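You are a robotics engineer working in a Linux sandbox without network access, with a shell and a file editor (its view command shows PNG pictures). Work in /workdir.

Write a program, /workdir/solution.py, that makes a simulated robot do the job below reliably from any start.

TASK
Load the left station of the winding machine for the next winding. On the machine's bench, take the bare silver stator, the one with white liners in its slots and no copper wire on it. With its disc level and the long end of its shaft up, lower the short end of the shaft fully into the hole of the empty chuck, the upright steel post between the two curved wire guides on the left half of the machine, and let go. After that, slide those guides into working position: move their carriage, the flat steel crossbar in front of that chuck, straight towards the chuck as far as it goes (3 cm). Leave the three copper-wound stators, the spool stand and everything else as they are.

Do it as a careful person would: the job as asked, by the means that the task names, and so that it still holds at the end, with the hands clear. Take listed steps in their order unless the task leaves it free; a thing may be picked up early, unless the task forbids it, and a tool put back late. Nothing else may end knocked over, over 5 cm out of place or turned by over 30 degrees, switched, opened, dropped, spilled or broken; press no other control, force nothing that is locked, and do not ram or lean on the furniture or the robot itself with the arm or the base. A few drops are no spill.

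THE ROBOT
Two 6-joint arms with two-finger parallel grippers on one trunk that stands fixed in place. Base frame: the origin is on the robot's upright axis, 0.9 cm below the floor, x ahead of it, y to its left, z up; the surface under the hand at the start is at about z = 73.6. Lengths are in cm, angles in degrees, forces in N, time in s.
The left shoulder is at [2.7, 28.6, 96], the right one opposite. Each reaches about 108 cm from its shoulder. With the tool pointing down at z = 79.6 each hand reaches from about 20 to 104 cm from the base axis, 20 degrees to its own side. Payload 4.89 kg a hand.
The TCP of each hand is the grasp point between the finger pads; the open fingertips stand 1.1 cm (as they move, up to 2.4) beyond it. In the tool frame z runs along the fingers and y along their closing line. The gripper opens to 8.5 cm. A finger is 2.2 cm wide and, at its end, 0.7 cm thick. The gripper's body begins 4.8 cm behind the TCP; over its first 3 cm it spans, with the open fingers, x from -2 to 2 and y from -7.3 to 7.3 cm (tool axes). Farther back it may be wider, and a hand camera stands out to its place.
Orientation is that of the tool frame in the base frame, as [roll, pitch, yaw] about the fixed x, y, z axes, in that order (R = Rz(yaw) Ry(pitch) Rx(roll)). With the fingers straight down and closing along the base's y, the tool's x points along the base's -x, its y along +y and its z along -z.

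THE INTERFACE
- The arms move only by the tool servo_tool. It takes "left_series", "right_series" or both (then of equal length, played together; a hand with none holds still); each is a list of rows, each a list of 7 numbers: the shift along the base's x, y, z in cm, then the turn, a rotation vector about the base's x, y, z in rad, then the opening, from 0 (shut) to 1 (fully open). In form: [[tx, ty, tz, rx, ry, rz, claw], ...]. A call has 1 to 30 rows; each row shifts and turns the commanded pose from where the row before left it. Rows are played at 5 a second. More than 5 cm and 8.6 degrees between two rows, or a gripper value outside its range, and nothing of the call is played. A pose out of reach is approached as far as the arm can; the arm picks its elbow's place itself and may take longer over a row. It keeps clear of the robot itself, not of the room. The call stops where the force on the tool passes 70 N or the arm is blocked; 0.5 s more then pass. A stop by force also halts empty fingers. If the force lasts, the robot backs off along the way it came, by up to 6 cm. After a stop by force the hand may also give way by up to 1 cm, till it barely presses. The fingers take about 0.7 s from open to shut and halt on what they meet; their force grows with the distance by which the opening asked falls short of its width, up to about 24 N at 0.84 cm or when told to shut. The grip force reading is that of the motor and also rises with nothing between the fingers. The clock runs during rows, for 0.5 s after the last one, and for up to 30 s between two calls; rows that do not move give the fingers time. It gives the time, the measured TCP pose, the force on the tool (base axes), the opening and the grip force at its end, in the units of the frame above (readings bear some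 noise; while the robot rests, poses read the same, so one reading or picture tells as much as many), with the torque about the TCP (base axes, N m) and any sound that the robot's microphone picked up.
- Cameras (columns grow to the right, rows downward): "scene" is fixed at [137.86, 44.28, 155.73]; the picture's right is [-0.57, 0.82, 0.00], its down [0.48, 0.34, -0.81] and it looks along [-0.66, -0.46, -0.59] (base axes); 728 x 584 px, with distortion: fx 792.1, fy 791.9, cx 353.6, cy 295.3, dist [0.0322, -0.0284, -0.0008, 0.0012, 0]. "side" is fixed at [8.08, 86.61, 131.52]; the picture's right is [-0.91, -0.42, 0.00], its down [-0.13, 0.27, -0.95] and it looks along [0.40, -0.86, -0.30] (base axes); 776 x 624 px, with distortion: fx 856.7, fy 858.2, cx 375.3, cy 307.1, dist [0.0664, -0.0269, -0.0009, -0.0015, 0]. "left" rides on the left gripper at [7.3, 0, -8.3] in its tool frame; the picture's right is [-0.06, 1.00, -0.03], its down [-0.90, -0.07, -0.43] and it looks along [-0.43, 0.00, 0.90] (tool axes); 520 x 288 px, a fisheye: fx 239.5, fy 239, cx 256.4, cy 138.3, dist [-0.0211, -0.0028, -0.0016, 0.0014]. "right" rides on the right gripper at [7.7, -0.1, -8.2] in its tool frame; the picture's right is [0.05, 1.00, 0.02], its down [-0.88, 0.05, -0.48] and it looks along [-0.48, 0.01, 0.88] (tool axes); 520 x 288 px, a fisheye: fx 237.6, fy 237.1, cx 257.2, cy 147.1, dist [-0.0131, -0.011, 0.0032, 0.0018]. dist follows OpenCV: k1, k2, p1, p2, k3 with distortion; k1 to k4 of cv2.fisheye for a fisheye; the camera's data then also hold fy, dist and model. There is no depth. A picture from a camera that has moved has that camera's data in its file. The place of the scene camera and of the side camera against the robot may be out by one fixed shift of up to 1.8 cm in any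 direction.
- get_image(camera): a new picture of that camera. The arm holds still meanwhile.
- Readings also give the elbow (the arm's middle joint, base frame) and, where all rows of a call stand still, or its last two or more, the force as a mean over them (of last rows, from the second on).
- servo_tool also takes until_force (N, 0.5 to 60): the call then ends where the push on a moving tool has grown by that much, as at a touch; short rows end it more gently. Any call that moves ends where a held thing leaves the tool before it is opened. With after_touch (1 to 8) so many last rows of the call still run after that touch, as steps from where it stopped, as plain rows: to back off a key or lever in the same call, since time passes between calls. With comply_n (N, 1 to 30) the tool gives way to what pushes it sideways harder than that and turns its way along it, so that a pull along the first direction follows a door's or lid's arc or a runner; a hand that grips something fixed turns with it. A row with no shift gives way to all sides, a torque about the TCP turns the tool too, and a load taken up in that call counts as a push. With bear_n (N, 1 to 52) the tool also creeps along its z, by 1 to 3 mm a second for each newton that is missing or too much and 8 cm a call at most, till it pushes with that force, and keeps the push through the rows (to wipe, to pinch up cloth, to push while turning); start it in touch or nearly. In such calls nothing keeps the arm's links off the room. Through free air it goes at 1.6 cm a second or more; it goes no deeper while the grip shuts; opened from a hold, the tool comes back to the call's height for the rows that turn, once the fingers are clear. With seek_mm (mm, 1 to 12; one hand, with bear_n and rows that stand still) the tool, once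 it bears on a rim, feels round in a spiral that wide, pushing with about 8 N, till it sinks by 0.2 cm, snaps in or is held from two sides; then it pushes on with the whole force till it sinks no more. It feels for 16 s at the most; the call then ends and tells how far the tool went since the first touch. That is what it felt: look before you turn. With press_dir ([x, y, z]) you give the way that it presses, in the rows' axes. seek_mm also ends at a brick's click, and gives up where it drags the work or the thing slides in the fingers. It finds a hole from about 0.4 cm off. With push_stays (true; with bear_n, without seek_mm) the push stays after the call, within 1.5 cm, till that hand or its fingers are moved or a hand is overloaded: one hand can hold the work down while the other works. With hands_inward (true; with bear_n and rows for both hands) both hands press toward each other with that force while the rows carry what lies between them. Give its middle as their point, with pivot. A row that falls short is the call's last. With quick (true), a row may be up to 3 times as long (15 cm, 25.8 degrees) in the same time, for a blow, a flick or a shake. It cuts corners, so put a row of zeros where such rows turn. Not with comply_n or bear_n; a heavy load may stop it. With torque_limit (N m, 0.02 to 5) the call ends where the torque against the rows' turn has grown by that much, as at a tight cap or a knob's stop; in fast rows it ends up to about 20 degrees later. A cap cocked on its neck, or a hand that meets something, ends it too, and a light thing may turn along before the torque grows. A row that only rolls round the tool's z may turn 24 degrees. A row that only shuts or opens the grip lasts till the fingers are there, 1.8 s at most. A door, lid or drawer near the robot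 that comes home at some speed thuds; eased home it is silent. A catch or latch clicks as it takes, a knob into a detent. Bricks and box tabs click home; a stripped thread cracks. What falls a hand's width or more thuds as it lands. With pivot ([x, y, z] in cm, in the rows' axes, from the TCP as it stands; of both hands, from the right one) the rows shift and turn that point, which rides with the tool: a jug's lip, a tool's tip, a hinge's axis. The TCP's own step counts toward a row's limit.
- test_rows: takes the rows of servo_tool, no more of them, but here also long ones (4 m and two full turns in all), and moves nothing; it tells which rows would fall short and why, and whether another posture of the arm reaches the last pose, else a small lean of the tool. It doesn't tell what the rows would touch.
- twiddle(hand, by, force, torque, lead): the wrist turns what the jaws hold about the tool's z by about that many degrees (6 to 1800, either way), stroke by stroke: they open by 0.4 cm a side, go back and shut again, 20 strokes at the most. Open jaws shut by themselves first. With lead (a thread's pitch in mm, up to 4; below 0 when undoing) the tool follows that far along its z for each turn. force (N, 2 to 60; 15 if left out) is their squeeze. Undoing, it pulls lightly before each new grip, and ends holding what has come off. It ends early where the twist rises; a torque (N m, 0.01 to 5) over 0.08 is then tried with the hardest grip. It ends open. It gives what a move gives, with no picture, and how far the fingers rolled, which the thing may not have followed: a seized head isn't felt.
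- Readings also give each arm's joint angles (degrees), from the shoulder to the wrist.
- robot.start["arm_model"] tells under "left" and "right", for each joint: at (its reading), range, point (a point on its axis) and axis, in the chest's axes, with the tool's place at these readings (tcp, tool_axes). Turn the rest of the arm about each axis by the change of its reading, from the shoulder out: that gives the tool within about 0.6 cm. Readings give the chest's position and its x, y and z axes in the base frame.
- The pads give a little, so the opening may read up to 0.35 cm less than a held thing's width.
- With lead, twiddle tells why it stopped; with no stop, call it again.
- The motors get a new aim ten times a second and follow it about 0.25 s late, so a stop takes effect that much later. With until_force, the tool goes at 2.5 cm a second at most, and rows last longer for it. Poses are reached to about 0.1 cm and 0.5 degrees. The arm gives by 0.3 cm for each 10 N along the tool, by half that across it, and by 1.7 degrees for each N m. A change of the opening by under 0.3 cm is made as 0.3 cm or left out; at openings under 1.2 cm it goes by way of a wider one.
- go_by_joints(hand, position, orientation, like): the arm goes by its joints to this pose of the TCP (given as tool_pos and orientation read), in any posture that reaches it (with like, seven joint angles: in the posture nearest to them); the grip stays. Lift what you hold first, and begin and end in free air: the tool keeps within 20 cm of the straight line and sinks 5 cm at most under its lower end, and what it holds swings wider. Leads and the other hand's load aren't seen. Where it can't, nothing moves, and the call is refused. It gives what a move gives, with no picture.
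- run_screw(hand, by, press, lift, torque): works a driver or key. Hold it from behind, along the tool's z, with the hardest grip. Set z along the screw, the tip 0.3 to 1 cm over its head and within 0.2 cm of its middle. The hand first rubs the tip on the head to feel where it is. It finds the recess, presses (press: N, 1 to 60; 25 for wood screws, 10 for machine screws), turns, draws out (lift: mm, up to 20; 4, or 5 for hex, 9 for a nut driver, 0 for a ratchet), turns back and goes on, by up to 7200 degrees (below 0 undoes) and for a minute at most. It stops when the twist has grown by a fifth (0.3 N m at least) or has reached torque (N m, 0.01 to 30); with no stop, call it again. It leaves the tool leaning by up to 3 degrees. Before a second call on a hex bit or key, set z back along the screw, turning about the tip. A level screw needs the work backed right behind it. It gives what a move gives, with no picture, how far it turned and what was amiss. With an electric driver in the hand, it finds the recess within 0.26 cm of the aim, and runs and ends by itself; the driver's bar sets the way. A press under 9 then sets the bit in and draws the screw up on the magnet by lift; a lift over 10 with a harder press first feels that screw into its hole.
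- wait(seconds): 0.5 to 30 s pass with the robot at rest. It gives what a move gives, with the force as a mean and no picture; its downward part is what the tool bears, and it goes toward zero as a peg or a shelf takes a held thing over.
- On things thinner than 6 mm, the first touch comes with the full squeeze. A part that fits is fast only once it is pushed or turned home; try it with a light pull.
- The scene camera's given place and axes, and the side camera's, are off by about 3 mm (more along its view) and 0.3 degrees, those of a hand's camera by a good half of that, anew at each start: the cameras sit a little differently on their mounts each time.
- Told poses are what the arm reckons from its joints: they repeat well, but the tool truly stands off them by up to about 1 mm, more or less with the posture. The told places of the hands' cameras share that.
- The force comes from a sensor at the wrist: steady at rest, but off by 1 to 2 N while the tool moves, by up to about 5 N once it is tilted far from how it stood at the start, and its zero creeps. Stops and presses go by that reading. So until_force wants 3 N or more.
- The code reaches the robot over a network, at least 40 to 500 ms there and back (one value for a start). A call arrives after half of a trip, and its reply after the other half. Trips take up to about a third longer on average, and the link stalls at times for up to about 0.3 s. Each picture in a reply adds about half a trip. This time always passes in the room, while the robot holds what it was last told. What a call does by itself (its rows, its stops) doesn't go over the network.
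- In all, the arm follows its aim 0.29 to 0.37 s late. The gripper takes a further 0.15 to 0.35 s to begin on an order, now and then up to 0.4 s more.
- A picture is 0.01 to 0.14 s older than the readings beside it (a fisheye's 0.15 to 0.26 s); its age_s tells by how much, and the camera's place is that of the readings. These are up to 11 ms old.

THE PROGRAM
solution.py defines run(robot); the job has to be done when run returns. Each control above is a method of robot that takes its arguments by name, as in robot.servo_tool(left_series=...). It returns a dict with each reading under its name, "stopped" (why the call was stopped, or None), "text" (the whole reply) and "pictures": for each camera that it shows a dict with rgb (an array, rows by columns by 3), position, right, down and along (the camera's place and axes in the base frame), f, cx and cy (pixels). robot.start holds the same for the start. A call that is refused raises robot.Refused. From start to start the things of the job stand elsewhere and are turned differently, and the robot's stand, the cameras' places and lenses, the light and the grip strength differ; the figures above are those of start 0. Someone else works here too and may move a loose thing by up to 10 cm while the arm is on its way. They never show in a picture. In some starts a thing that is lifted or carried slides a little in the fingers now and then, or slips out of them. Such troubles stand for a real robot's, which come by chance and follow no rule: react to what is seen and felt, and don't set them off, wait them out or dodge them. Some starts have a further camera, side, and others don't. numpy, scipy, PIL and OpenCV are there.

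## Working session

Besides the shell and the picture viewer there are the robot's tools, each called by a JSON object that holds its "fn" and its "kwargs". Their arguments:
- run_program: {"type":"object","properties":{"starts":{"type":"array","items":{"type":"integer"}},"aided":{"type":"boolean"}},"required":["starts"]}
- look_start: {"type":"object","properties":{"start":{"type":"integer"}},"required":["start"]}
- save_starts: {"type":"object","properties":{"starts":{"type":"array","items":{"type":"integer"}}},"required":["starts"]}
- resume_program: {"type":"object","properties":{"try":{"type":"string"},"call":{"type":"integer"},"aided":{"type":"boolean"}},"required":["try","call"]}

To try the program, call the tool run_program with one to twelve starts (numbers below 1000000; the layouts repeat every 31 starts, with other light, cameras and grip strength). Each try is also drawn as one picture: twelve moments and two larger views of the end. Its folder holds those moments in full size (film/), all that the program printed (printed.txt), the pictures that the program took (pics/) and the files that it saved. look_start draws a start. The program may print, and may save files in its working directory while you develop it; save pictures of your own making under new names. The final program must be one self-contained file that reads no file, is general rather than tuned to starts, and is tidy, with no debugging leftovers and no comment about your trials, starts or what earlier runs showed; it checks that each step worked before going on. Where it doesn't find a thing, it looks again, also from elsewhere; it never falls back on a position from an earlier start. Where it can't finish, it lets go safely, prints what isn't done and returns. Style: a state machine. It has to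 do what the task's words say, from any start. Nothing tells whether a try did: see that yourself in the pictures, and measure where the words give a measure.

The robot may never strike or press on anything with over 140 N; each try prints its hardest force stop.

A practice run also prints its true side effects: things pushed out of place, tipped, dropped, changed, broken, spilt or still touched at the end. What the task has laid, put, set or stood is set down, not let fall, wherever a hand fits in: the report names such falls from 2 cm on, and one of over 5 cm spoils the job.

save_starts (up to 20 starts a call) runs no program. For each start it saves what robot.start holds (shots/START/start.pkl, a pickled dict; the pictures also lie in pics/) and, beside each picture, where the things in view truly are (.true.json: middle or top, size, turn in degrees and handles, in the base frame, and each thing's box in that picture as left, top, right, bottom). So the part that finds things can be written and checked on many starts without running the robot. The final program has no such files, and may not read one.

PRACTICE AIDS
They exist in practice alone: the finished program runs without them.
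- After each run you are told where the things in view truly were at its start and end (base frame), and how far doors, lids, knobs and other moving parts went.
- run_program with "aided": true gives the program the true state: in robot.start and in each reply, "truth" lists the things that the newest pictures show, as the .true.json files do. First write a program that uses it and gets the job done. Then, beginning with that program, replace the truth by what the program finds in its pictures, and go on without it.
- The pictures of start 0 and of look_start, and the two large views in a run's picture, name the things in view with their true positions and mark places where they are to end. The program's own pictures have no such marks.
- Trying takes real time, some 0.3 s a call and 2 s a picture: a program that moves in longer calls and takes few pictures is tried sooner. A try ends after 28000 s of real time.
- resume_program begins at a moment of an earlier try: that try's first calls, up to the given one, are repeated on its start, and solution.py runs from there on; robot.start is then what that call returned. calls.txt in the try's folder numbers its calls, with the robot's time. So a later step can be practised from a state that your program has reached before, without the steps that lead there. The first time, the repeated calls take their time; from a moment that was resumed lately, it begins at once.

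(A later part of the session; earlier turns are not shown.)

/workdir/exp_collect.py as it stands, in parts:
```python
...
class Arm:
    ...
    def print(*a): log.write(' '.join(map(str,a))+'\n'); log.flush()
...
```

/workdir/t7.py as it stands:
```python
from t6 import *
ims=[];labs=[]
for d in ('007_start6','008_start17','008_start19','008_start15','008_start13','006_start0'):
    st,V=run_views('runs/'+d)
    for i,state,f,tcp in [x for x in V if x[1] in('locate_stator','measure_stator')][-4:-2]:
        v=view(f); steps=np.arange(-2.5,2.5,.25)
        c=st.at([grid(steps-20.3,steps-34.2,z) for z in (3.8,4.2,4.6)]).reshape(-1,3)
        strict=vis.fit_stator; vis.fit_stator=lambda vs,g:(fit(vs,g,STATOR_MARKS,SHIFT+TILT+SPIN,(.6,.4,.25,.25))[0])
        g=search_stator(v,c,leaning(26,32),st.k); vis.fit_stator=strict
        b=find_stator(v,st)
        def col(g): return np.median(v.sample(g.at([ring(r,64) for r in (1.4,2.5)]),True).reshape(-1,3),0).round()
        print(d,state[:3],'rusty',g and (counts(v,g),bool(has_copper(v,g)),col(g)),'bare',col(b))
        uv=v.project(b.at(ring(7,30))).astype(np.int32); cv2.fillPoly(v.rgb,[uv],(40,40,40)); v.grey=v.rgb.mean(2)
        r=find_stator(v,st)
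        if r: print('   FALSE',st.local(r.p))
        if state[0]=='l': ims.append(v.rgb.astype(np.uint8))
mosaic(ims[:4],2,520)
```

```bash
cd /workdir && cut -c1-190 runs/009_start13/log.txt | head -150
```

```text
TEST drop2
STATE make_room
  #1 t3.2 12 [ 0.    0.   17.53]  -> [58.61, -32.7, 118.96] F [-0.2, 0.1, 0.4] w 8.52  
  #2 t8.1 20 [-28.61 -35.3    0.04]  -> [29.97, -67.97, 118.99] F [0.1, 0.4, 0.3] w 8.52  
  #3 t11.3 12 [ 0.    0.   17.92]  -> [54.16, 14.35, 118.98] F [0.7, 0.1, 0.1] w 8.52  
  #4 t13.6 7 [ 0.84 10.65  0.02]  -> [55.01, 24.97, 119.02] F [0.6, -0.3, 0.0] w 8.52  
STATE locate_station
  #5 t16.5 10 [ 8.99 -2.97 -3.02]  -> [63.98, 22.02, 116.01] F [0.7, 0.1, 0.3] w 8.52  
  #6 pic 1
  #7 t20.0 12 [  4.02 -18.02  -0.01]  -> [68.07, 3.99, 116.03] F [0.3, 0.4, 1.2] w 8.52  
  #8 pic 2
= station [89.05 -8.46 71.31] -3.7 0.977 [89.1, -8.4, 75.8]
STATE locate_bore
  #9 t27.4 12 [  2.12  -1.43 -15.42]  -> [70.11, 2.58, 100.51] F [1.7, 0.2, 1.4] w 8.52  
  #10 t31.2 15 [ 19.22  -7.02 -11.77]  -> [89.4, -4.4, 88.8] F [1.6, 0.6, 0.4] w 8.52  
  #11 pic 3
  #12 t33.2 4 [-2.02 -2.95 -0.06]  -> [87.36, -7.35, 88.77] F [2.3, 1.2, 0.9] w 8.52  
  #13 pic 4
  #14 t35.1 4 [-1.92 -2.91 -0.03]  -> [85.4, -10.33, 88.69] F [2.4, 0.7, 0.7] w 8.52  
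  #15 pic 5
  #16 t40.5 21 [-15.21  12.89  11.92]  -> [70.23, 2.61, 100.65] F [2.3, 0.0, 1.1] w 8.52  
= bore [89.05 -8.4  78.41] [0.   0.07 0.15] tilt 35
STATE locate_stator
  #17 t45.3 20 [-28.5  -15.45   3.36]  -> [41.77, -12.84, 104.04] F [0.3, 0.2, -0.4] w 8.52  
  #18 pic 6
= locate_stator foot [-52.21 -10.77  -0.01] lean 0.6 k 0.977 inhand [-0.64 -3.67 23.51] 10.7 yaw -14 tobore [-51.58  -7.23  -7.11] err [-0.06  0.03 -0.13]
STATE measure_stator
  #19 t50.5 8 [-4.47  2.44 -8.93]  -> [37.23, -10.4, 95.12] F [0.8, -0.2, 0.5] w 8.52  
  #20 pic 7
  #21 t53.3 8 [-2.31 -9.72 -0.01]  -> [34.93, -20.1, 95.11] F [0.6, -0.1, -0.8] w 8.52  
  #22 pic 8
  #23 t55.4 5 [ 1.18  4.84 -0.  ]  -> [36.09, -15.26, 95.1] F [0.3, 0.4, 0.0] w 8.52  
  #24 pic 9
= measure_stator foot [-52.2  -10.72   0.26] lean 0.1 k 0.972 inhand [-3.95  0.02 13.6 ] 10.4 yaw -14 tobore [-51.56  -7.19  -6.85] err [-0.01  0.03  0.1 ]
STATE reach_for_shaft
  #25 t61.2 21 [-0.19  4.45 -1.1 ]  -> [35.93, -10.83, 94.01] F [2.4, 0.6, -0.7] w 8.52  
  #26 t63.8 9 [-0.03  0.02 -6.01]  -> [35.92, -10.82, 87.97] F [2.0, 0.7, -0.2] w 8.52  
  #27 pic 10
= stator_stayed foot [-52.2  -10.72   0.26] lean 0.1 k 0.972 inhand [-0.07 -0.02  8.57] 35.1 yaw -71 tobore [-51.56  -7.19  -6.85] err [-2.41 -7.17  0.1 ]
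  #28 t67.2 7 [-0.02  0.01  6.03]  -> [35.86, -10.81, 94.03] F [2.8, 1.4, -0.5] w 8.52  
STATE locate_stator
  #29 t72.3 21 [-0.34 -4.28 10.57]  -> [35.46, -15.11, 104.62] F [0.5, 0.2, -0.8] w 8.52  
  #30 pic 11
= locate_stator foot [-50.13  -3.2    0.09] lean 0.4 k 0.977 inhand [-6.91  7.58 22.87] 10.5 yaw -13 tobore [-49.07   0.02  -7.02] err [ 0.05  0.02 -0.04]
STATE measure_stator
  #31 t78.1 11 [ 4.35 11.92 -9.42]  -> [39.86, -3.22, 95.18] F [0.0, -0.4, -0.2] w 8.52  
  #32 pic 12
  #33 t80.9 8 [-2.43 -9.69  0.02]  -> [37.46, -12.87, 95.21] F [0.3, -0.4, 0.1] w 8.52  
  #34 pic 13
  #35 t83.0 5 [ 1.16  4.82 -0.01]  -> [38.56, -8.06, 95.21] F [0.3, -0.7, 0.1] w 8.52  
  #36 pic 14
= measure_stator foot [-50.24  -3.23   0.4 ] lean 0.1 k 0.969 inhand [-3.72 -0.06 13.67] 9.7 yaw -14 tobore [-49.18  -0.01  -6.72] err [-0.02 -0.    0.21]
STATE reach_for_shaft
  #37 t88.5 20 [-0.7   4.24 -1.1 ]  -> [37.83, -3.82, 94.11] F [1.8, 1.3, 0.5] w 8.52  
  #38 t91.2 9 [ 0.03 -0.   -6.  ]  -> [37.86, -3.84, 88.11] F [2.0, 0.5, 0.3] w 8.52  
  #39 pic 15
= stator_stayed foot [-50.24  -3.1    0.31] lean 0.1 k 0.969 inhand [0.05 0.06 8.61] 35.1 yaw -66 tobore [-49.17   0.12  -6.8 ] err [-0.01  0.11  0.13]
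  #40 t96.8 16 [ 2.03 -4.46 -7.08] {'until_force': 6} -> [39.92, -8.27, 80.98] F [1.6, 1.2, 0.3] w 8.52  
  #41 pic 16
= stator_stayed foot [-50.24  -3.15   0.31] lean 0.1 k 0.969 inhand [-0.07 -0.07 -0.01] 35.1 yaw -66 tobore [-49.18   0.06  -6.8 ] err [-0.03  0.06  0.13]
  #42 t98.6 3 [-0.04 -0.08  0.05] {'until_force': 6} -> [39.87, -8.36, 81.06] F [1.4, 1.0, -0.2] w 8.52  
STATE grip_shaft
  #43 t102.0 9 [0. 0. 0.]  -> [39.91, -8.35, 81.06] F [1.7, 1.3, -0.2] w 1.28  
  #44 pic 17
= check_hold foot [-50.24  -3.15   0.32] lean 0.3 k 0.969 inhand [ 0.03 -0.07  0.01] 35.1 yaw -66 tobore [-49.17   0.06  -6.8 ] err [-0.05  0.05  0.14]
STATE lift_stator
  #45 t103.9 3 [ 0.04  0.03 -0.  ]  -> [39.91, -8.33, 81.08] F [2.3, 0.7, -0.4] w 1.28  
  #46 pic 18
= check_hold foot [-50.23  -3.14   0.31] lean 0.2 k 0.969 inhand [ 0.03 -0.04  0.04] 34.9 yaw -66 tobore [-49.16   0.08  -6.8 ] err [-0.02  0.07  0.13]
  #47 t106.7 8 [0.   0.01 2.5 ]  -> [39.96, -8.33, 83.57] F [1.0, 1.7, -14.1] w 1.28  
  #48 pic 19
= check_hold foot [-50.2   -3.17   2.85] lean 0.1 k 0.969 inhand [ 0.05 -0.07  0.05] 34.8 yaw -66 tobore [-49.14   0.05  -4.32] err [-0.1   0.05  0.11]
STATE carry_stator
  #49 t111.4 17 [17.32  7.39  2.1 ]  -> [57.23, -0.87, 85.61] F [1.9, 0.7, -13.9] w 1.28  
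  #50 pic 20
= check_hold foot [-33.07   5.58   4.97] lean 0.1 k 0.969 inhand [ 0.03 -0.07  0.02] 34.7 yaw -34 tobore [-31.89   7.48  -2.25] err [-0.13 -0.01  0.08]
  #51 t115.8 12 [6.46 1.54 0.88]  -> [63.72, 0.68, 86.57] F [1.7, 0.3, 0.9] w 0.0 TEST DROP 
EXC carry_stator Setback('the arm was stopped (TEST DROP)')
STATE recover
  #52 t118.6 6 [0. 0. 0.]  -> [63.72, 0.68, 86.57] F [1.8, 0.4, 0.7] w 8.52  
  #53 t121.9 12 [-1.88  1.29 11.29]  -> [61.78, 1.85, 97.87] F [1.6, 0.8, 0.2] w 8.52  
  #54 t123.3 3 [0. 0. 0.]  -> [61.78, 1.86, 97.86] F [1.8, 0.8, 0.3] w 8.52  
STATE locate_stator
  #55 t127.2 15 [-0.08 -0.74 12.29]  -> [61.72, 1.16, 110.12] F [-0.2, -0.4, -0.4] w 8.52  
  #56 pic 21
= locate_stator foot [-26.31   6.22   0.54] lean 26.3 k 0.977 inhand [-7.68 -5.55 28.89] 27.4 yaw -14 tobore [-25.25   7.67  -6.57] err [-0.07 -0.03  0.09]
STATE measure_stator
  #57 t132.8 10 [  1.59   1.44 -14.92]  -> [63.28, 2.61, 95.24] F [0.0, 0.2, -0.6] w 8.52  
  #58 pic 22
  #59 t135.5 8 [-2.35 -9.73 -0.04]  -> [60.91, -7.1, 95.18] F [1.0, -0.4, 0.4] w 8.52  
  #60 pic 23
  #61 t137.7 5 [1.21 4.84 0.02]  -> [62.16, -2.29, 95.23] F [-0.2, -0.4, -0.4] w 8.52  
  #62 pic 24
= measure_stator foot [-26.26   6.21   0.49] lean 26.4 k 0.975 inhand [-4.08 -2.32 14.46] 27.4 yaw -14 tobore [-25.2    7.66  -6.63] err [-0.04 -0.04  0.02]
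STATE reach_for_shaft
  #63 t142.6 17 [-3.07 -2.25 -1.34]  -> [59.13, -4.5, 93.94] F [1.1, 0.0, 1.5] w 8.52  
  #64 t145.2 9 [-0.04 -0.04 -6.05]  -> [59.03, -4.57, 87.89] F [2.1, -0.1, 1.1] w 8.52  
  #65 pic 25
= stator_stayed foot [-26.25   6.21   0.51] lean 26.4 k 0.975 inhand [-0.04  0.12  8.61] 35.5 yaw -51 tobore [-25.2    7.66  -6.61] err [-0.03 -0.04  0.05]
  #66 t150.8 16 [ 4.06 -0.31 -7.59] {'until_force': 6} -> [63.1, -4.81, 80.28] F [0.7, -0.2, 1.4] w 8.52  
  #67 pic 26
= stator_stayed foot [-26.27   6.22   0.52] lean 26.5 k 0.975 inhand [-0.04 -0.06 -0.04] 35.1 yaw -51 tobore [-25.21   7.67  -6.6 ] err [-0.05 -0.04  0.05]
  #68 t152.6 3 [-0.04 -0.07  0.02] {'until_force': 6} -> [63.0, -4.92, 80.29] F [1.0, 0.0, 1.4] w 8.52  
STATE grip_shaft
  #69 t156.1 9 [0. 0. 0.]  -> [63.05, -4.9, 80.34] F [1.2, 0.6, 3.8] w 1.28  
  #70 pic 27
= check_hold foot [-26.25   6.19   0.51] lean 26.4 k 0.975 inhand [ 0.02 -0.    0.04] 34.8 yaw -51 tobore [-25.19   7.64  -6.61] err [-0.04 -0.05  0.04]
STATE lift_stator
  #71 t161.9 23 [0.81 4.16 0.69]  -> [63.83, -0.8, 81.05] F [3.0, -1.2, 3.2] w 1.28  
  #72 pic 28
= check_hold foot [-26.31   6.24   0.24] lean 0.9 k 0.975 inhand [-0.01 -0.05  0.03] 35.4 yaw -48 tobore [-25.25   7.69  -6.87] err [0.01 0.01 0.11]
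  #73 t164.9 9 [0.05 0.1  2.76]  -> [63.88, -0.64, 83.71] F [2.0, 0.9, -14.8] w 1.28  
  #74 pic 29
= check_hold foot [-26.31   6.25   2.98] lean 0.4 k 0.975 inhand [-0.04 -0.09  0.04] 35.5 yaw -48 tobore [-25.24   7.7   -4.2 ] err [-0.06 -0.02  0.08]
STATE carry_stator
  #75 t167.8 8 [-0.07  0.05  2.87]  -> [63.83, -0.66, 86.56] F [2.2, 0.0, -14.1] w 1.28  
  #76 pic 30
= check_hold foot [-26.3    6.21   5.85] lean 0.1 k 0.975 inhand [ 0.01 -0.07  0.07] 35.6 yaw -34 tobore [-25.24   7.66  -1.39] err [ 0.01 -0.03  0.08]
  #77 t170.3 6 [4.36 2.45 0.64]  -> [68.18, 1.86, 87.2] F [1.2, 0.3, -14.0] w 1.28  
  #78 pic 31
= check_hold foot [-21.98   9.09   6.52] lean 0.3 k 0.975 inhand [ 0.02 -0.07  0.04] 35.7 yaw -34 tobore [-20.85  10.2   -0.74] err [-0.03 -0.    0.04]
  #79 t173.3 9 [ 6.85 -0.53  4.86]  -> [75.02, 1.27, 92.04] F [1.3, 0.7, -13.9] w 1.28  
  #80 pic 32
= check_hold foot [-14.96   8.96  11.5 ] lean 0.1 k 0.975 inhand [-0.02 -0.04  0.04] 35.6 yaw -33 tobore [-14.02   9.62   4.13] err [0.03 0.02 0.1 ]
  #81 t177.0 12 [ 9.27 -7.41  0.  ]  -> [84.3, -6.12, 92.06] F [1.6, 1.3, -13.9] w 1.28  
  #82 pic 33
= check_hold foot [-5.04  1.94 11.49] lean 0.4 k 0.975 inhand [ 0.   -0.07  0.06] 35.7 yaw -34 tobore [-4.79  2.14  4.12] err [-0.02 -0.02  0.09]
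  #83 t179.6 7 [ 4.76 -2.27 -2.31]  -> [89.07, -8.43, 89.7] F [1.6, 1.1, -14.1] w 1.28  
  #84 pic 34
= check_hold foot [0.03 0.02 9.08] lean 0.3 k 0.975 inhand [ 0.   -0.05  0.05] 35.6 yaw -34 tobore [ 0.03 -0.05  1.76] err [-0.03 -0.07  0.04]
STATE insert_shaft
  #85 t182.0 6 [-0.01  0.1  -1.06]  -> [89.05, -8.35, 88.69] F [2.2, 0.2, -12.9] w 1.28  
  #86 pic 35
= check_hold foot [-0.02  0.05  8.07] lean 0.2 k 0.975 inhand [ 0.02 -0.04  0.01] 35.6 yaw -33 tobore [-0.02 -0.02  0.78] err [-0.08  0.01  0.05]
  #87 t183.8 3 [ 0.03 -0.02 -0.08]  -> [89.15, -8.36, 88.55] F [1.6, 0.5, -13.2] w 1.28  
  #88 pic 36
= check_hold foot [0.08 0.06 7.89] lean 0.2 k 0.975 inhand [ 0.04 -0.02  0.04] 35.6 yaw -34 tobore [ 0.08 -0.01  0.6 ] err [-0.07  0.01  0.07]
  #89 t185.7 3 [-0.08 -0.02  0.1 ]  -> [89.04, -8.38, 88.64] F [2.1, 1.1, -14.1] w 1.28  
  #90 pic 37
= check_hold foot [-0.06  0.08  7.99] lean 0.3 k 0.975 inhand [ 0.02 -0.06  0.04] 35.6 yaw -34 tobore [-0.05  0.01  0.7 ] err [ 0.01 -0.01  0.07]
  #91 t190.7 24 [ 0.    0.   -4.32] {'until_force': 5} -> [88.99, -8.33, 85.43] F [3.5, -1.1, -10.5] w 1.28 stopped in row 20 (left hand): the force on the tool changed by as much as was ask
  #92 pic 38
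= check_hold foot [-0.09  0.1   4.72] lean 0.0 k 0.975 inhand [ 0.02 -0.04  0.03] 35.5 yaw -34 tobore [-0.08  0.04 -2.5 ] err [-0.03 -0.06  0.08]
  #93 t192.8 8 [ 0.  0. -1.] {'until_force': 10} -> [88.98, -8.33, 85.43] F [5.5, -1.2, -7.5] w 1.28 stopped in row 5 (left hand): the force on the tool changed by as much as was asked; the 
STATE release_stator
  #94 t196.7 6 [0. 0. 0.]  -> [89.01, -8.36, 85.49] F [2.1, 1.4, 0.4] w 8.52  
  #95 t199.3 9 [-4.18  2.82  6.94]  -> [84.88, -5.56, 92.39] F [2.0, 0.0, 0.9] w 8.52  
STATE check_seat
  #96 t200.8 3 [-0.08 -0.03  0.01]  -> [84.72, -5.54, 92.33] F [1.9, 0.4, 0.6] w 8.52  
  #97 pic 39
```

```bash
cd /workdir && ls runs/009_start13/pics | grep png | sed -n 18,36p | tr '\n' ' '; cat util.py | head -40; cat t6.py
```

```text
049_left.png 054_left.png 057_left.png 061_left.png 063_left.png 065_left.png 068_left.png 076_left.png 078_left.png 081_left.png 083_left.png 087_left.png 089_left.png 093_left.png 095_left.png 098_left.png 100_left.png 102_left.png 104_left.png import pickle, json, glob, numpy as np, cv2
def load(n): return pickle.load(open(f'/workdir/shots/{n}/start.pkl','rb'))
def truth(n):
    d={}
    for f in glob.glob(f'/workdir/shots/{n}/pics/*.true.json'):
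        for t in json.load(open(f))['things']: d[t['name']]=t
    return d
from scipy.spatial.transform import Rotation as Rot
class Cam:
    def __init__(s,p):
        s.rgb=p.get('rgb'); s.pos=np.array(p['position'],float)
        M=np.array([p['right'],p['down'],p['along']],float); u,_,vt=np.linalg.svd(M); s.R=u@vt
        s.f=np.array([p['f'],p.get('fy',p['f'])]); s.c=np.array([p['cx'],p['cy']])
        s.fish=p.get('model')=='fisheye'; s.k=np.array(p.get('dist',[0]*5),float)
    def proj(s,P):
        q=(np.asarray(P,float)-s.pos)@s.R.T; k=s.k
        if s.fish:
            r=np.hypot(q[...,0],q[...,1])+1e-12; t=np.arctan2(r,q[...,2]); t2=t*t
            d=q[...,:2]*(t*(1+t2*(k[0]+t2*(k[1]+t2*(k[2]+t2*k[3]))))/r)[...,None]
        else:
            x=q[...,0]/q[...,2]; y=q[...,1]/q[...,2]; r2=x*x+y*y; g=1+r2*(k[0]+r2*(k[1]+r2*k[4]))
            d=np.stack([x*g+2*k[2]*x*y+k[3]*(r2+2*x*x),y*g+k[2]*(r2+2*y*y)+2*k[3]*x*y],-1)
        return d*s.f+s.c
    def ray(s,uv):
        uv=np.asarray(uv,float); sh=uv.shape[:-1]; d=((uv-s.c)/s.f).reshape(-1,2); k=s.k
        if s.fish:
            r=np.hypot(*d.T)+1e-12; t=r.copy()
            for _ in range(8):
                t2=t*t; t=r/(1+t2*(k[0]+t2*(k[1]+t2*(k[2]+t2*k[3]))))
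            q=np.c_[d*(np.sin(t)/r)[:,None],np.cos(t)]
        else:
            q=cv2.undistortPoints(d[:,None],np.eye(3),k)[:,0]; q=np.c_[q,np.ones(len(q))]; q/=np.linalg.norm(q,axis=1)[:,None]
        return (q@s.R).reshape(sh+(3,))
    def onz(s,uv,z):
        r=s.ray(uv); return s.pos+r*((z-s.pos[2])/r[...,2])[...,None]
def tri(cs,uvs):
    A=np.zeros((3,3)); b=np.zeros(3)
    for c,uv in zip(cs,uvs):
        r=c.ray(uv); M=np.eye(3)-np.outer(r,r); A+=M; b+=M@c.pos
    P=np.linalg.solve(A,b); return P,[round(float(np.linalg.norm(c.proj(P)-uv)),1) for c,uv in zip(cs,uvs)]
from util import *
import vis,re,sys
from vis import *
from multiprocessing import Pool
def view(f):
    p=json.load(open(f.replace('.png','.json'))); p['rgb']=cv2.imread(f)[...,::-1].copy(); return View(p)
def run_views(d):
    L=open(d+'/log.txt').read().splitlines(); fs=sorted(glob.glob(d+'/pics/*left.png'))
    l=[x for x in L if x.startswith('= station')][0]; v=[float(x) for x in re.findall(r'-?\d+\.?\d*',l)[:5]]; st=Pose(v[:3],yawed(v[3]),v[4])
    out=[]; state=None
    for l in L:
        if l.startswith('STATE'): state=l.split()[1]
        if '-> [' in l: tcp=np.array(eval(re.search(r'-> (\[.*?\])',l)[1]))
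        if ' pic ' in l: i=int(l.split()[-1]); out.append((i,state,fs[i],tcp))
    return st,out
def counts(v,g):
    _,seen=fit([v],g,STATOR_MARKS,SHIFT+TILT+SPIN,(.25,)); o=sum(np.linalg.norm(s.mark.point)>4 for s in seen); return '%d+%d'%(o,len(seen)-o)
def lenient(views,guess,free=SHIFT+TILT+SPIN):
    pose,seen=fit(views,guess,STATOR_MARKS,free,(0.6,0.4,0.25,0.25)); return pose if len(seen)>=9 else None
def one(d):
    st,V=run_views(d); out=[]; g=None; vis.fit_stator=lenient
    for i,state,f,tcp in V:
        v=view(f)
        if state in('locate_stator','measure_stator'): g=find_stator(v,st,st.k); r=g
        elif state in('reach_for_shaft','grip_shaft'): r=g and track_stator(v,g)
        elif state in('carry_stator',): r=track_stator(v,Pose(tcp-UP*5.35*st.k,np.eye(3),st.k))
        else: continue
        out.append(state[0]+(counts(v,r) if r else '-'))
    return d[9:]+' '+' '.join(out)
if __name__=='__main__':
    for r in Pool(4).map(one,sorted(glob.glob('runs/008_*')+glob.glob('runs/007_start[1268]*'))): print(r)
```

```bash
cd /workdir && python - <<'E'
import cv2,numpy as np,glob
d='runs/009_start13/'
fs=[d+'film/06_102s.png',d+'film/07_127s.png',d+'film/08_156s.png',d+'film/09_191s.png']
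ims=[cv2.imread(f) for f in fs]; print(ims[0].shape)
ims=[cv2.resize(i,(640,int(640*i.shape[0]/i.shape[1]))) for i in ims]
cv2.imwrite('/tmp/m.png',np.vstack([np.hstack(ims[:2]),np.hstack(ims[2:])]))
E
sed -i 's/lambda vs,g:/lambda vs,g,**k:/' t7.py && python t7.py
```

```text
(400, 640, 3)
007_start6 loc rusty ('6+3', True, array([45., 42., 35.], dtype=float32)) bare [120. 120. 111.]
007_start6 mea rusty ('15+5', True, array([83., 74., 59.], dtype=float32)) bare [125. 126. 117.]
008_start17 loc rusty ('9+4', True, array([79., 69., 62.], dtype=float32)) bare [117. 114. 115.]
008_start17 mea rusty ('15+6', True, array([69., 59., 52.], dtype=float32)) bare [107. 104. 105.]
008_start19 loc rusty ('9+3', True, array([58., 51., 48.], dtype=float32)) bare [204. 197. 193.]
008_start19 mea rusty ('16+6', True, array([81., 68., 55.], dtype=float32)) bare [185. 177. 169.]
008_start15 loc rusty ('9+3', True, array([64., 56., 45.], dtype=float32)) bare [176. 177. 159.]
008_start15 mea rusty ('12+6', True, array([78., 67., 52.], dtype=float32)) bare [183. 183. 165.]
008_start13 loc rusty ('5+3', True, array([71., 59., 51.], dtype=float32)) bare [232. 220. 226.]
008_start13 mea rusty None bare [173. 163. 166.]
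006_start0 loc rusty ('9+4', True, array([100.,  85.,  65.], dtype=float32)) bare [188. 187. 169.]
006_start0 mea rusty ('0+0', False, array([70., 68., 61.], dtype=float32)) bare [194. 193. 176.]
```

View /tmp/m.png

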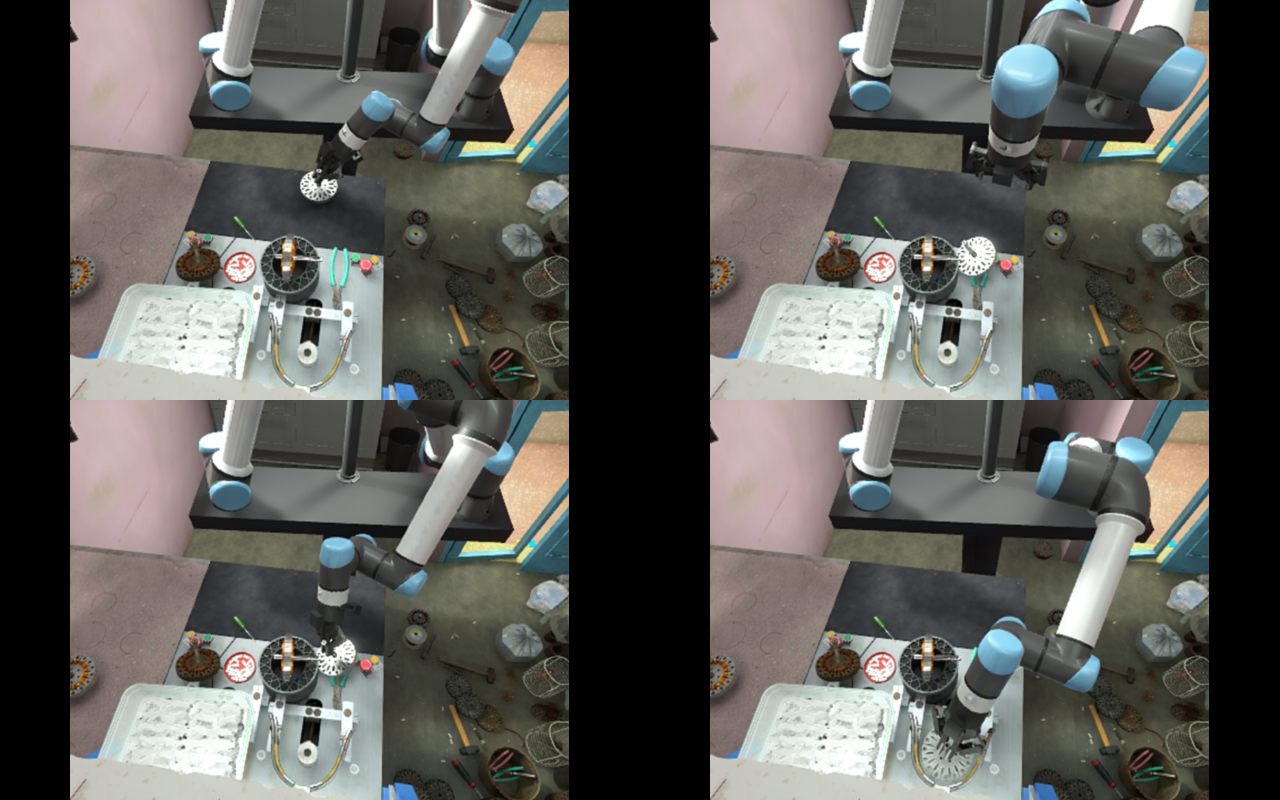

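{"fn": "run_program", "kwargs": {"starts": [4,10,11,12,14,18]}}

```text
start 4: the program ran to its end; ended at 325 s after 159 calls; force stops 0; side effects: none; picture: runs/010_start4/film.png
truly, at the start (base frame, cm): bare lined stator middle [40.2, -3.9, 77.3], turned -178.0 degrees; left chuck bore top [89.5, -3.6, 75.7], turned -91.0 degrees; left wire guide carriage middle [86.0, -3.6, 77.0], slid to 0.0 (shut 0.0, open 2.8); slot liner middle [84.9, -31.7, 90.4], turned -92.0 degrees; slot liner middle [85.1, -36.4, 90.4], turned -104.0 degrees; slot liner middle [84.7, -26.2, 90.4], turned -95.0 degrees; slot liner middle [87.3, -31.8, 90.4], turned -72.0 degrees; slot liner middle [84.6, -21.9, 90.4], turned -78.0 degrees; slot liner middle [87.4, -36.6, 90.4], turned -76.0 degrees; rusty wound stator middle [68.6, -37.0, 77.0], turned -160.0 degrees; slot liner middle [87.1, -26.2, 90.4], turned -97.0 degrees; slot liner clump middle [87.5, -34.7, 88.6], turned -88.0 degrees; right emergency stop head middle [62.7, -40.3, 73.6], turned to -0.0 degrees (shut 0.0, open 45.0); wound stator middle [68.8, -8.2, 84.6], turned 130.0 degrees; right emergency stop middle [62.7, -40.3, 73.2], slid to -0.0 (shut 0.0, open 0.5); right start button middle [60.4, -37.6, 72.3], slid to -0.0 (shut 0.0, open 0.4)
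truly, at the end (base frame, cm): bare lined stator middle [89.6, -3.6, 81.8], turned -158.0 degrees; left chuck bore top [89.5, -3.6, 75.7], turned -91.0 degrees; left wire guide carriage middle [88.8, -3.6, 77.0], slid to 2.83 (shut 0.0, open 2.8); wound stator middle [68.8, -8.2, 84.6], turned 130.0 degrees; left emergency stop head middle [64.4, 10.1, 73.6], turned to -0.0 degrees (shut 0.0, open 45.0); left emergency stop middle [64.4, 10.1, 73.2], slid to -0.0 (shut 0.0, open 0.5); cutting pliers middle [69.0, 6.0, 71.8], turned 38.0 degrees; cutting pliers handle middle [67.8, 7.6, 71.8], turned to -0.0 degrees (shut 0.0, open -28.0); left start button middle [61.9, 7.3, 72.3], slid to -0.0 (shut 0.0, open 0.4); left pause button middle [61.9, 12.8, 72.3], slid to -0.0 (shut 0.0, open 0.4); grey spool stand middle [68.8, -10.8, 76.0], turned -91.0 degrees; left chuck screw middle [87.4, -3.6, 76.8], turned to 0.0 degrees (shut 0.0, open 360.0); left chuck middle [89.5, -3.6, 76.1], turned to -0.0 degrees (shut 0.0, open 360.0); slot liner middle [84.6, -21.9, 90.4], turned -78.0 degrees; slot liner middle [86.9, -21.4, 90.4], turned -71.0 degrees; slot liner middle [89.3, -21.5, 90.4], turned -88.0 degrees
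truly, parts that move: left wire guide carriage slides from 0 (shut) to 28 (open) mm: 0 at the start, 0 to 28.3 on the way, 28.3 at the end; right emergency stop head turns from 0 (shut) to 45 (open) degrees: -0 at the start, -0 to -0 on the way, -0 at the end; right emergency stop slides from 0 (shut) to 5 (open) mm: -0 at the start, -0 to -0 on the way, -0 at the end; right start button slides from 0 (shut) to 4 (open) mm: -0 at the start, -0 to -0 on the way, -0 at the end; left emergency stop head turns from 0 (shut) to 45 (open) degrees: -0 at the start, -0 to -0 on the way, -0 at the end; left pause button slides from 0 (shut) to 4 (open) mm: -0 at the start, -0 to -0 on the way, -0 at the end; left emergency stop slides from 0 (shut) to 5 (open) mm: -0 at the start, -0 to -0 on the way, -0 at the end; left start button slides from 0 (shut) to 4 (open) mm: -0 at the start, -0 to -0 on the way, -0 at the end
Done.

start 10: the program ran to its end; ended at 199 s after 101 calls; force stops 0; side effects: none; picture: runs/010_start10/film.png
truly, at the start (base frame, cm): bare lined stator middle [39.1, -10.5, 85.7], turned -78.0 degrees; left chuck bore top [96.1, -1.7, 83.9], turned -89.0 degrees; left wire guide carriage middle [92.2, -1.8, 85.4], slid to 0.0 (shut 0.0, open 3.1); wound stator middle [73.4, -7.7, 93.8], turned 132.0 degrees; left emergency stop head middle [67.8, 12.4, 81.6], turned to -0.0 degrees (shut 0.0, open 45.0); left pause button middle [64.9, 15.2, 80.1], slid to -0.0 (shut 0.0, open 0.4); left emergency stop middle [67.8, 12.4, 81.1], slid to -0.0 (shut 0.0, open 0.5); left start button middle [65.1, 9.2, 80.1], slid to -0.0 (shut 0.0, open 0.4); small green screwdriver middle [60.8, -26.3, 79.8], turned 57.0 degrees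; cutting pliers handle middle [72.4, 10.4, 79.6], turned to -0.0 degrees (shut 0.0, open -28.0); grey spool stand middle [73.6, -10.5, 84.3], turned -89.0 degrees; cutting pliers middle [73.7, 8.5, 79.7], turned 37.0 degrees; orange wedge dish middle [73.8, -27.1, 79.7], turned -89.0 degrees; long hex key middle [67.6, -38.4, 79.3], turned -141.0 degrees; slot liner middle [91.5, -22.2, 99.9], turned -75.0 degrees; right start button middle [65.4, -40.5, 80.1], slid to -0.0 (shut 0.0, open 0.4)
truly, at the end (base frame, cm): bare lined stator middle [96.1, -1.6, 90.6], turned -39.0 degrees; left wire guide carriage middle [95.3, -1.7, 85.4], slid to 3.12 (shut 0.0, open 3.1); wound stator middle [73.4, -7.7, 93.8], turned 132.0 degrees; left emergency stop head middle [67.8, 12.4, 81.6], turned to -0.0 degrees (shut 0.0, open 45.0); left emergency stop middle [67.8, 12.4, 81.1], slid to -0.0 (shut 0.0, open 0.5); cutting pliers middle [73.7, 8.5, 79.7], turned 37.0 degrees; cutting pliers handle middle [72.4, 10.4, 79.6], turned to -0.0 degrees (shut 0.0, open -28.0); left start button middle [65.1, 9.2, 80.1], slid to -0.0 (shut 0.0, open 0.4); left pause button middle [64.9, 15.2, 80.1], slid to -0.0 (shut 0.0, open 0.4); grey spool stand middle [73.6, -10.5, 84.3], turned -89.0 degrees; left chuck screw middle [93.7, -1.7, 85.1], turned to -0.0 degrees (shut 0.0, open 360.0); left chuck middle [96.0, -1.7, 84.4], turned to 0.0 degrees (shut 0.0, open 360.0); slot liner middle [91.5, -22.2, 99.9], turned -75.0 degrees; slot liner middle [94.1, -21.5, 99.9], turned -69.0 degrees; slot liner middle [96.6, -21.6, 99.9], turned -86.0 degrees; slot liner middle [99.3, -21.5, 99.9], turned -73.0 degrees
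truly, parts that move: left wire guide carriage slides from 0 (shut) to 31 (open) mm: 0 at the start, 0 to 31.2 on the way, 31.2 at the end; left emergency stop head turns from 0 (shut) to 45 (open) degrees: -0 at the start, -0 to -0 on the way, -0 at the end; left pause button slides from 0 (shut) to 4 (open) mm: -0 at the start, -0 to -0 on the way, -0 at the end; left emergency stop slides from 0 (shut) to 5 (open) mm: -0 at the start, -0 to -0 on the way, -0 at the end; left start button slides from 0 (shut) to 4 (open) mm: -0 at the start, -0 to -0 on the way, -0 at the end; cutting pliers handle turns from 0 (shut) to -28 (open) degrees: -0 at the start, -0 to -0 on the way, -0 at the end; right start button slides from 0 (shut) to 4 (open) mm: -0 at the start, -0 to -0 on the way, -0 at the end; left chuck screw turns from 0 (shut) to 360 (open) degrees: 0 at the start, 0 to 0 on the way, -0 at the end
Done.

start 11: the program ran to its end; ended at 252 s after 115 calls; force stops 0; side effects: none; picture: runs/010_start11/film.png
truly, at the start (base frame, cm): bare lined stator middle [46.2, -8.1, 81.1], turned -101.0 degrees; left chuck bore top [92.2, 4.2, 79.4], turned -88.0 degrees; left wire guide carriage middle [88.6, 4.0, 80.7], slid to 0.0 (shut 0.0, open 2.9); wound stator middle [71.2, -1.9, 88.6], turned 134.0 degrees; left pause button middle [62.8, 19.2, 75.8], slid to -0.0 (shut 0.0, open 0.4); left emergency stop head middle [65.5, 16.6, 77.2], turned to -0.0 degrees (shut 0.0, open 45.0); left emergency stop middle [65.5, 16.6, 76.8], slid to -0.0 (shut 0.0, open 0.5); small green screwdriver middle [63.3, -17.7, 75.6], turned 101.0 degrees; right start button middle [64.5, -32.7, 75.8], slid to -0.0 (shut 0.0, open 0.4);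 right emergency stop head middle [67.1, -35.3, 77.2], turned to -0.0 degrees (shut 0.0, open 45.0); slot liner middle [89.0, -19.5, 94.3], turned -92.0 degrees; rusty wound stator middle [72.9, -31.5, 80.7], turned -156.0 degrees; slot liner middle [89.5, -24.9, 94.3], turned -88.0 degrees; slot liner middle [88.5, -15.1, 94.3], turned -74.0 degrees; left start button middle [63.1, 13.6, 75.8], slid to -0.0 (shut 0.0, open 0.4); long hex key middle [69.5, -29.5, 75.1], turned -177.0 degrees
truly, at the end (base frame, cm): bare lined stator middle [92.3, 4.2, 85.6], turned -72.0 degrees; left chuck bore top [92.2, 4.2, 79.4], turned -88.0 degrees; left wire guide carriage middle [91.5, 4.1, 80.7], slid to 2.92 (shut 0.0, open 2.9); wound stator middle [71.2, -1.9, 88.6], turned 134.0 degrees; left emergency stop head middle [65.5, 16.6, 77.2], turned to -0.0 degrees (shut 0.0, open 45.0); left emergency stop middle [65.5, 16.6, 76.8], slid to -0.0 (shut 0.0, open 0.5); left start button middle [63.1, 13.6, 75.8], slid to -0.0 (shut 0.0, open 0.4); cutting pliers handle middle [66.5, 9.3, 75.4], turned to -0.0 degrees (shut 0.0, open -28.0); cutting pliers middle [66.6, 7.3, 75.4], turned 3.0 degrees; left pause button middle [62.8, 19.2, 75.8], slid to -0.0 (shut 0.0, open 0.4); grey spool stand middle [71.4, -4.6, 79.7], turned -88.0 degrees; left chuck screw middle [90.0, 4.1, 80.5], turned to 0.0 degrees (shut 0.0, open 360.0); left chuck middle [92.1, 4.2, 79.8], turned to 0.0 degrees (shut 0.0, open 360.0); slot liner middle [88.5, -15.1, 94.3], turned -74.0 degrees; slot liner middle [90.9, -14.5, 94.3], turned -68.0 degrees; slot liner middle [93.2, -14.4, 94.3], turned -85.0 degrees
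truly, parts that move: left wire guide carriage slides from 0 (shut) to 29 (open) mm: 0 at the start, 0 to 29.2 on the way, 29.2 at the end; left pause button slides from 0 (shut) to 4 (open) mm: -0 at the start, -0 to -0 on the way, -0 at the end; left emergency stop head turns from 0 (shut) to 45 (open) degrees: -0 at the start, -0 to -0 on the way, -0 at the end; left emergency stop slides from 0 (shut) to 5 (open) mm: -0 at the start, -0 to -0 on the way, -0 at the end; right start button slides from 0 (shut) to 4 (open) mm: -0 at the start, -0 to -0 on the way, -0 at the end; right emergency stop head turns from 0 (shut) to 45 (open) degrees: -0 at the start, -0 to -0 on the way, -0 at the end; left start button slides from 0 (shut) to 4 (open) mm: -0 at the start, -0 to -0 on the way, -0 at the end; cutting pliers handle turns from 0 (shut) to -28 (open) degrees: -0 at the start, -0 to -0 on the way, -0 at the end
Done.

start 12: the program ran to its end; ended at 255 s after 137 calls; force stops 0; side effects: none; picture: runs/010_start12/film.png
truly, at the start (base frame, cm): bare lined stator middle [51.4, 1.2, 76.2], turned -125.0 degrees; left chuck bore top [91.4, -1.7, 74.7], turned -93.0 degrees; left wire guide carriage middle [88.0, -1.5, 75.9], slid to 0.0 (shut 0.0, open 2.8); wound stator middle [71.0, -5.6, 83.4], turned 129.0 degrees; slot liner middle [85.9, -19.0, 89.3], turned -79.0 degrees; slot liner middle [85.9, -23.4, 89.3], turned -97.0 degrees; slot liner middle [85.9, -29.0, 89.3], turned -94.0 degrees; slot liner middle [88.3, -18.5, 89.3], turned -73.0 degrees; slot liner middle [88.3, -23.4, 89.3], turned -99.0 degrees; slot liner clump middle [88.4, -21.7, 87.5], turned -90.0 degrees; slot liner middle [88.3, -29.2,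 89.3], turned -74.0 degrees; slot liner middle [86.0, -33.7, 89.3], turned -105.0 degrees; slot liner middle [90.7, -18.7, 89.3], turned -90.0 degrees; slot liner middle [90.7, -23.4, 89.3], turned -105.0 degrees; slot liner clump middle [88.3, -21.4, 84.2], turned -90.0 degrees; grey spool stand middle [71.1, -8.1, 74.9], turned -93.0 degrees
truly, at the end (base frame, cm): bare lined stator middle [91.4, -1.6, 80.6], turned -108.0 degrees; left chuck bore top [91.4, -1.7, 74.7], turned -93.0 degrees; left wire guide carriage middle [90.8, -1.6, 75.9], slid to 2.77 (shut 0.0, open 2.8); wound stator middle [71.0, -5.6, 83.4], turned 129.0 degrees; left emergency stop head middle [67.3, 12.4, 72.5], turned to -0.0 degrees (shut 0.0, open 45.0); left emergency stop middle [67.3, 12.4, 72.2], slid to -0.0 (shut 0.0, open 0.5); cutting pliers handle middle [73.5, 10.2, 70.8], turned to -0.0 degrees (shut 0.0, open -28.0); cutting pliers middle [74.7, 8.8, 70.8], turned 42.0 degrees; left start button middle [64.7, 9.7, 71.3], slid to -0.0 (shut 0.0, open 0.4); left pause button middle [64.9, 15.1, 71.3], slid to -0.0 (shut 0.0, open 0.4); grey spool stand middle [71.1, -8.1, 74.9], turned -93.0 degrees; left chuck middle [91.4, -1.6, 75.0], turned to 0.0 degrees (shut 0.0, open 360.0); slot liner middle [85.9, -19.0, 89.3], turned -79.0 degrees; slot liner middle [88.3, -18.5, 89.3], turned -73.0 degrees; slot liner middle [90.7, -18.7, 89.3], turned -90.0 degrees; slot liner middle [93.2, -18.9, 89.3], turned -77.0 degrees
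truly, parts that move: left wire guide carriage slides from 0 (shut) to 28 (open) mm: 0 at the start, 0 to 27.7 on the way, 27.7 at the end; left pause button slides from 0 (shut) to 4 (open) mm: -0 at the start, -0 to -0 on the way, -0 at the end; left emergency stop head turns from 0 (shut) to 45 (open) degrees: -0 at the start, -0 to -0 on the way, -0 at the end; left emergency stop slides from 0 (shut) to 5 (open) mm: -0 at the start, -0 to -0 on the way, -0 at the end; left start button slides from 0 (shut) to 4 (open) mm: -0 at the start, -0 to -0 on the way, -0 at the end; cutting pliers handle turns from 0 (shut) to -28 (open) degrees: -0 at the start, -0 to -0 on the way, -0 at the end; left chuck screw turns from 0 (shut) to 360 (open) degrees: 0 at the start, 0 to 0 on the way, 0 at the end; left chuck turns from 0 (shut) to 360 (open) degrees: 0 at the start, 0 to 0 on the way, 0 at the end
Done.

start 14: the program ran to its end; ended at 229 s after 113 calls; force stops 0; side effects: none; picture: runs/010_start14/film.png
truly, at the start (base frame, cm): bare lined stator middle [47.0, -6.6, 88.6], turned 82.0 degrees; left chuck bore top [91.2, 14.3, 86.7], turned -83.0 degrees; left wire guide carriage middle [87.2, 13.8, 88.2], slid to 0.0 (shut 0.0, open 3.2); wound stator middle [68.4, 5.8, 96.9], turned 138.0 degrees; left emergency stop head middle [60.6, 25.9, 84.2], turned to -0.0 degrees (shut 0.0, open 45.0); left emergency stop middle [60.6, 25.9, 83.8], slid to -0.0 (shut 0.0, open 0.5); left pause button middle [57.4, 28.5, 82.8], slid to -0.0 (shut 0.0, open 0.4); left start button middle [58.2, 22.3, 82.8], slid to -0.0 (shut 0.0, open 0.4); small green screwdriver middle [61.1, -15.4, 82.5], turned 79.0 degrees; cutting pliers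 handle middle [65.5, 22.7, 82.3], turned to -0.0 degrees (shut 0.0, open -28.0); cutting pliers middle [67.3, 21.2, 82.3], turned 52.0 degrees; slot wedge middle [67.9, -11.2, 82.2], turned -135.0 degrees; slot wedge middle [68.8, -12.1, 82.4], turned -23.0 degrees; right start button middle [63.6, -28.8, 82.8], slid to -0.0 (shut 0.0, open 0.4); slot liner middle [88.5, -7.1, 103.3], turned -70.0 degrees; slot liner middle [89.3, -11.9, 103.3], turned -87.0 degrees
truly, at the end (base frame, cm): bare lined stator middle [91.2, 14.4, 93.6], turned 113.0 degrees; left chuck bore top [91.2, 14.3, 86.7], turned -83.0 degrees; left wire guide carriage middle [90.4, 14.2, 88.2], slid to 3.23 (shut 0.0, open 3.2); wound stator middle [68.4, 5.8, 96.9], turned 138.0 degrees; left emergency stop head middle [60.6, 25.9, 84.2], turned to -0.0 degrees (shut 0.0, open 45.0); left emergency stop middle [60.6, 25.9, 83.8], slid to -0.0 (shut 0.0, open 0.5); cutting pliers middle [67.3, 21.2, 82.3], turned 52.0 degrees; cutting pliers handle middle [65.5, 22.7, 82.3], turned to -0.0 degrees (shut 0.0, open -28.0); left start button middle [58.2, 22.3, 82.8], slid to -0.0 (shut 0.0, open 0.4); left pause button middle [57.4, 28.5, 82.8], slid to -0.0 (shut 0.0, open 0.4); grey spool stand middle [68.9, 2.9, 87.0], turned -83.0 degrees; left chuck screw middle [88.7, 14.0, 87.9], turned to 0.0 degrees (shut 0.0, open 360.0); left chuck middle [91.1, 14.3, 87.2], turned to -0.0 degrees (shut 0.0, open 360.0); slot liner middle [88.5, -7.1, 103.3], turned -70.0 degrees; slot liner middle [91.1, -6.2, 103.3], turned -63.0 degrees; slot liner middle [89.3, -11.9, 103.3], turned -87.0 degrees
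truly, parts that move: left wire guide carriage slides from 0 (shut) to 32 (open) mm: 0 at the start, 0 to 32.3 on the way, 32.3 at the end; left emergency stop head turns from 0 (shut) to 45 (open) degrees: -0 at the start, -0 to -0 on the way, -0 at the end; left emergency stop slides from 0 (shut) to 5 (open) mm: -0 at the start, -0 to -0 on the way, -0 at the end; left pause button slides from 0 (shut) to 4 (open) mm: -0 at the start, -0 to -0 on the way, -0 at the end; left start button slides from 0 (shut) to 4 (open) mm: -0 at the start, -0 to -0 on the way, -0 at the end; cutting pliers handle turns from 0 (shut) to -28 (open) degrees: -0 at the start, -0 to -0 on the way, -0 at the end; right start button slides from 0 (shut) to 4 (open) mm: -0 at the start, -0 to -0 on the way, -0 at the end; left chuck screw turns from 0 (shut) to 360 (open) degrees: 0 at the start, 0 to 0 on the way, 0 at the end
Done.

start 18: the program ran to its end; ended at 181 s after 97 calls; force stops 0; side effects: none; picture: runs/010_start18/film.png
truly, at the start (base frame, cm): bare lined stator middle [47.1, -24.2, 79.0], turned -66.0 degrees; left chuck bore top [91.9, -7.9, 77.4], turned -96.0 degrees; left wire guide carriage middle [88.4, -7.5, 78.6], slid to 0.0 (shut 0.0, open 2.8); slot liner middle [84.9, -35.6, 92.1], turned -97.0 degrees; slot liner middle [85.1, -29.9, 92.1], turned -100.0 degrees; slot liner middle [84.7, -40.5, 92.1], turned -108.0 degrees; slot liner middle [85.3, -25.4, 92.1], turned -82.0 degrees; slot liner middle [87.3, -35.9, 92.1], turned -76.0 degrees; slot liner middle [87.6, -30.1, 92.1], turned -102.0 degrees; wound stator middle [70.8, -10.8, 86.3], turned 126.0 degrees; slot liner middle [87.1, -40.9, 92.1], turned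 -81.0 degrees; slot liner middle [87.8, -25.1, 92.1], turned -76.0 degrees; slot liner clump middle [87.3, -38.9, 90.3], turned -93.0 degrees; slot liner clump middle [87.7, -28.3, 90.3], turned -93.0 degrees; slot liner middle [89.8, -36.1, 92.1], turned -100.0 degrees; slot liner middle [90.0, -30.2, 92.1], turned -108.0 degrees
truly, at the end (base frame, cm): bare lined stator middle [91.8, -7.9, 83.4], turned -46.0 degrees; left chuck bore top [91.9, -7.9, 77.4], turned -96.0 degrees; left wire guide carriage middle [91.2, -7.8, 78.6], slid to 2.84 (shut 0.0, open 2.8); wound stator middle [70.8, -10.8, 86.3], turned 126.0 degrees; left emergency stop head middle [67.8, 7.8, 75.2], turned to -0.0 degrees (shut 0.0, open 45.0); left emergency stop middle [67.8, 7.8, 74.8], slid to -0.0 (shut 0.0, open 0.5); cutting pliers middle [68.4, 1.0, 73.4], turned 21.0 degrees; cutting pliers handle middle [67.8, 2.8, 73.4], turned to -0.0 degrees (shut 0.0, open -28.0); left start button middle [65.1, 5.2, 73.9], slid to -0.0 (shut 0.0, open 0.4); left pause button middle [65.6, 10.7, 73.9], slid to -0.0 (shut 0.0, open 0.4); grey spool stand middle [70.7, -13.4, 77.6], turned -96.0 degrees; left chuck screw middle [89.8, -7.6, 78.4], turned to 0.0 degrees (shut 0.0, open 360.0); left chuck middle [91.8, -7.9, 77.7], turned to -0.0 degrees (shut 0.0, open 360.0); slot liner middle [85.3, -25.4, 92.1], turned -82.0 degrees; slot liner middle [87.8, -25.1, 92.1], turned -76.0 degrees; slot liner middle [90.2, -25.4, 92.1], turned -93.0 degrees
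truly, parts that move: left wire guide carriage slides from 0 (shut) to 28 (open) mm: 0 at the start, 0 to 28.4 on the way, 28.4 at the end; left pause button slides from 0 (shut) to 4 (open) mm: -0 at the start, -0 to -0 on the way, -0 at the end; left emergency stop head turns from 0 (shut) to 45 (open) degrees: -0 at the start, -0 to -0 on the way, -0 at the end; left emergency stop slides from 0 (shut) to 5 (open) mm: -0 at the start, -0 to -0 on the way, -0 at the end; left start button slides from 0 (shut) to 4 (open) mm: -0 at the start, -0 to -0 on the way, -0 at the end; cutting pliers handle turns from 0 (shut) to -28 (open) degrees: -0 at the start, -0 to -0 on the way, -0 at the end; left chuck screw turns from 0 (shut) to 360 (open) degrees: 0 at the start, 0 to 0 on the way, 0 at the end; left chuck turns from 0 (shut) to 360 (open) degrees: 0 at the start, 0 to 0 on the way, -0 at the end
Done.
```

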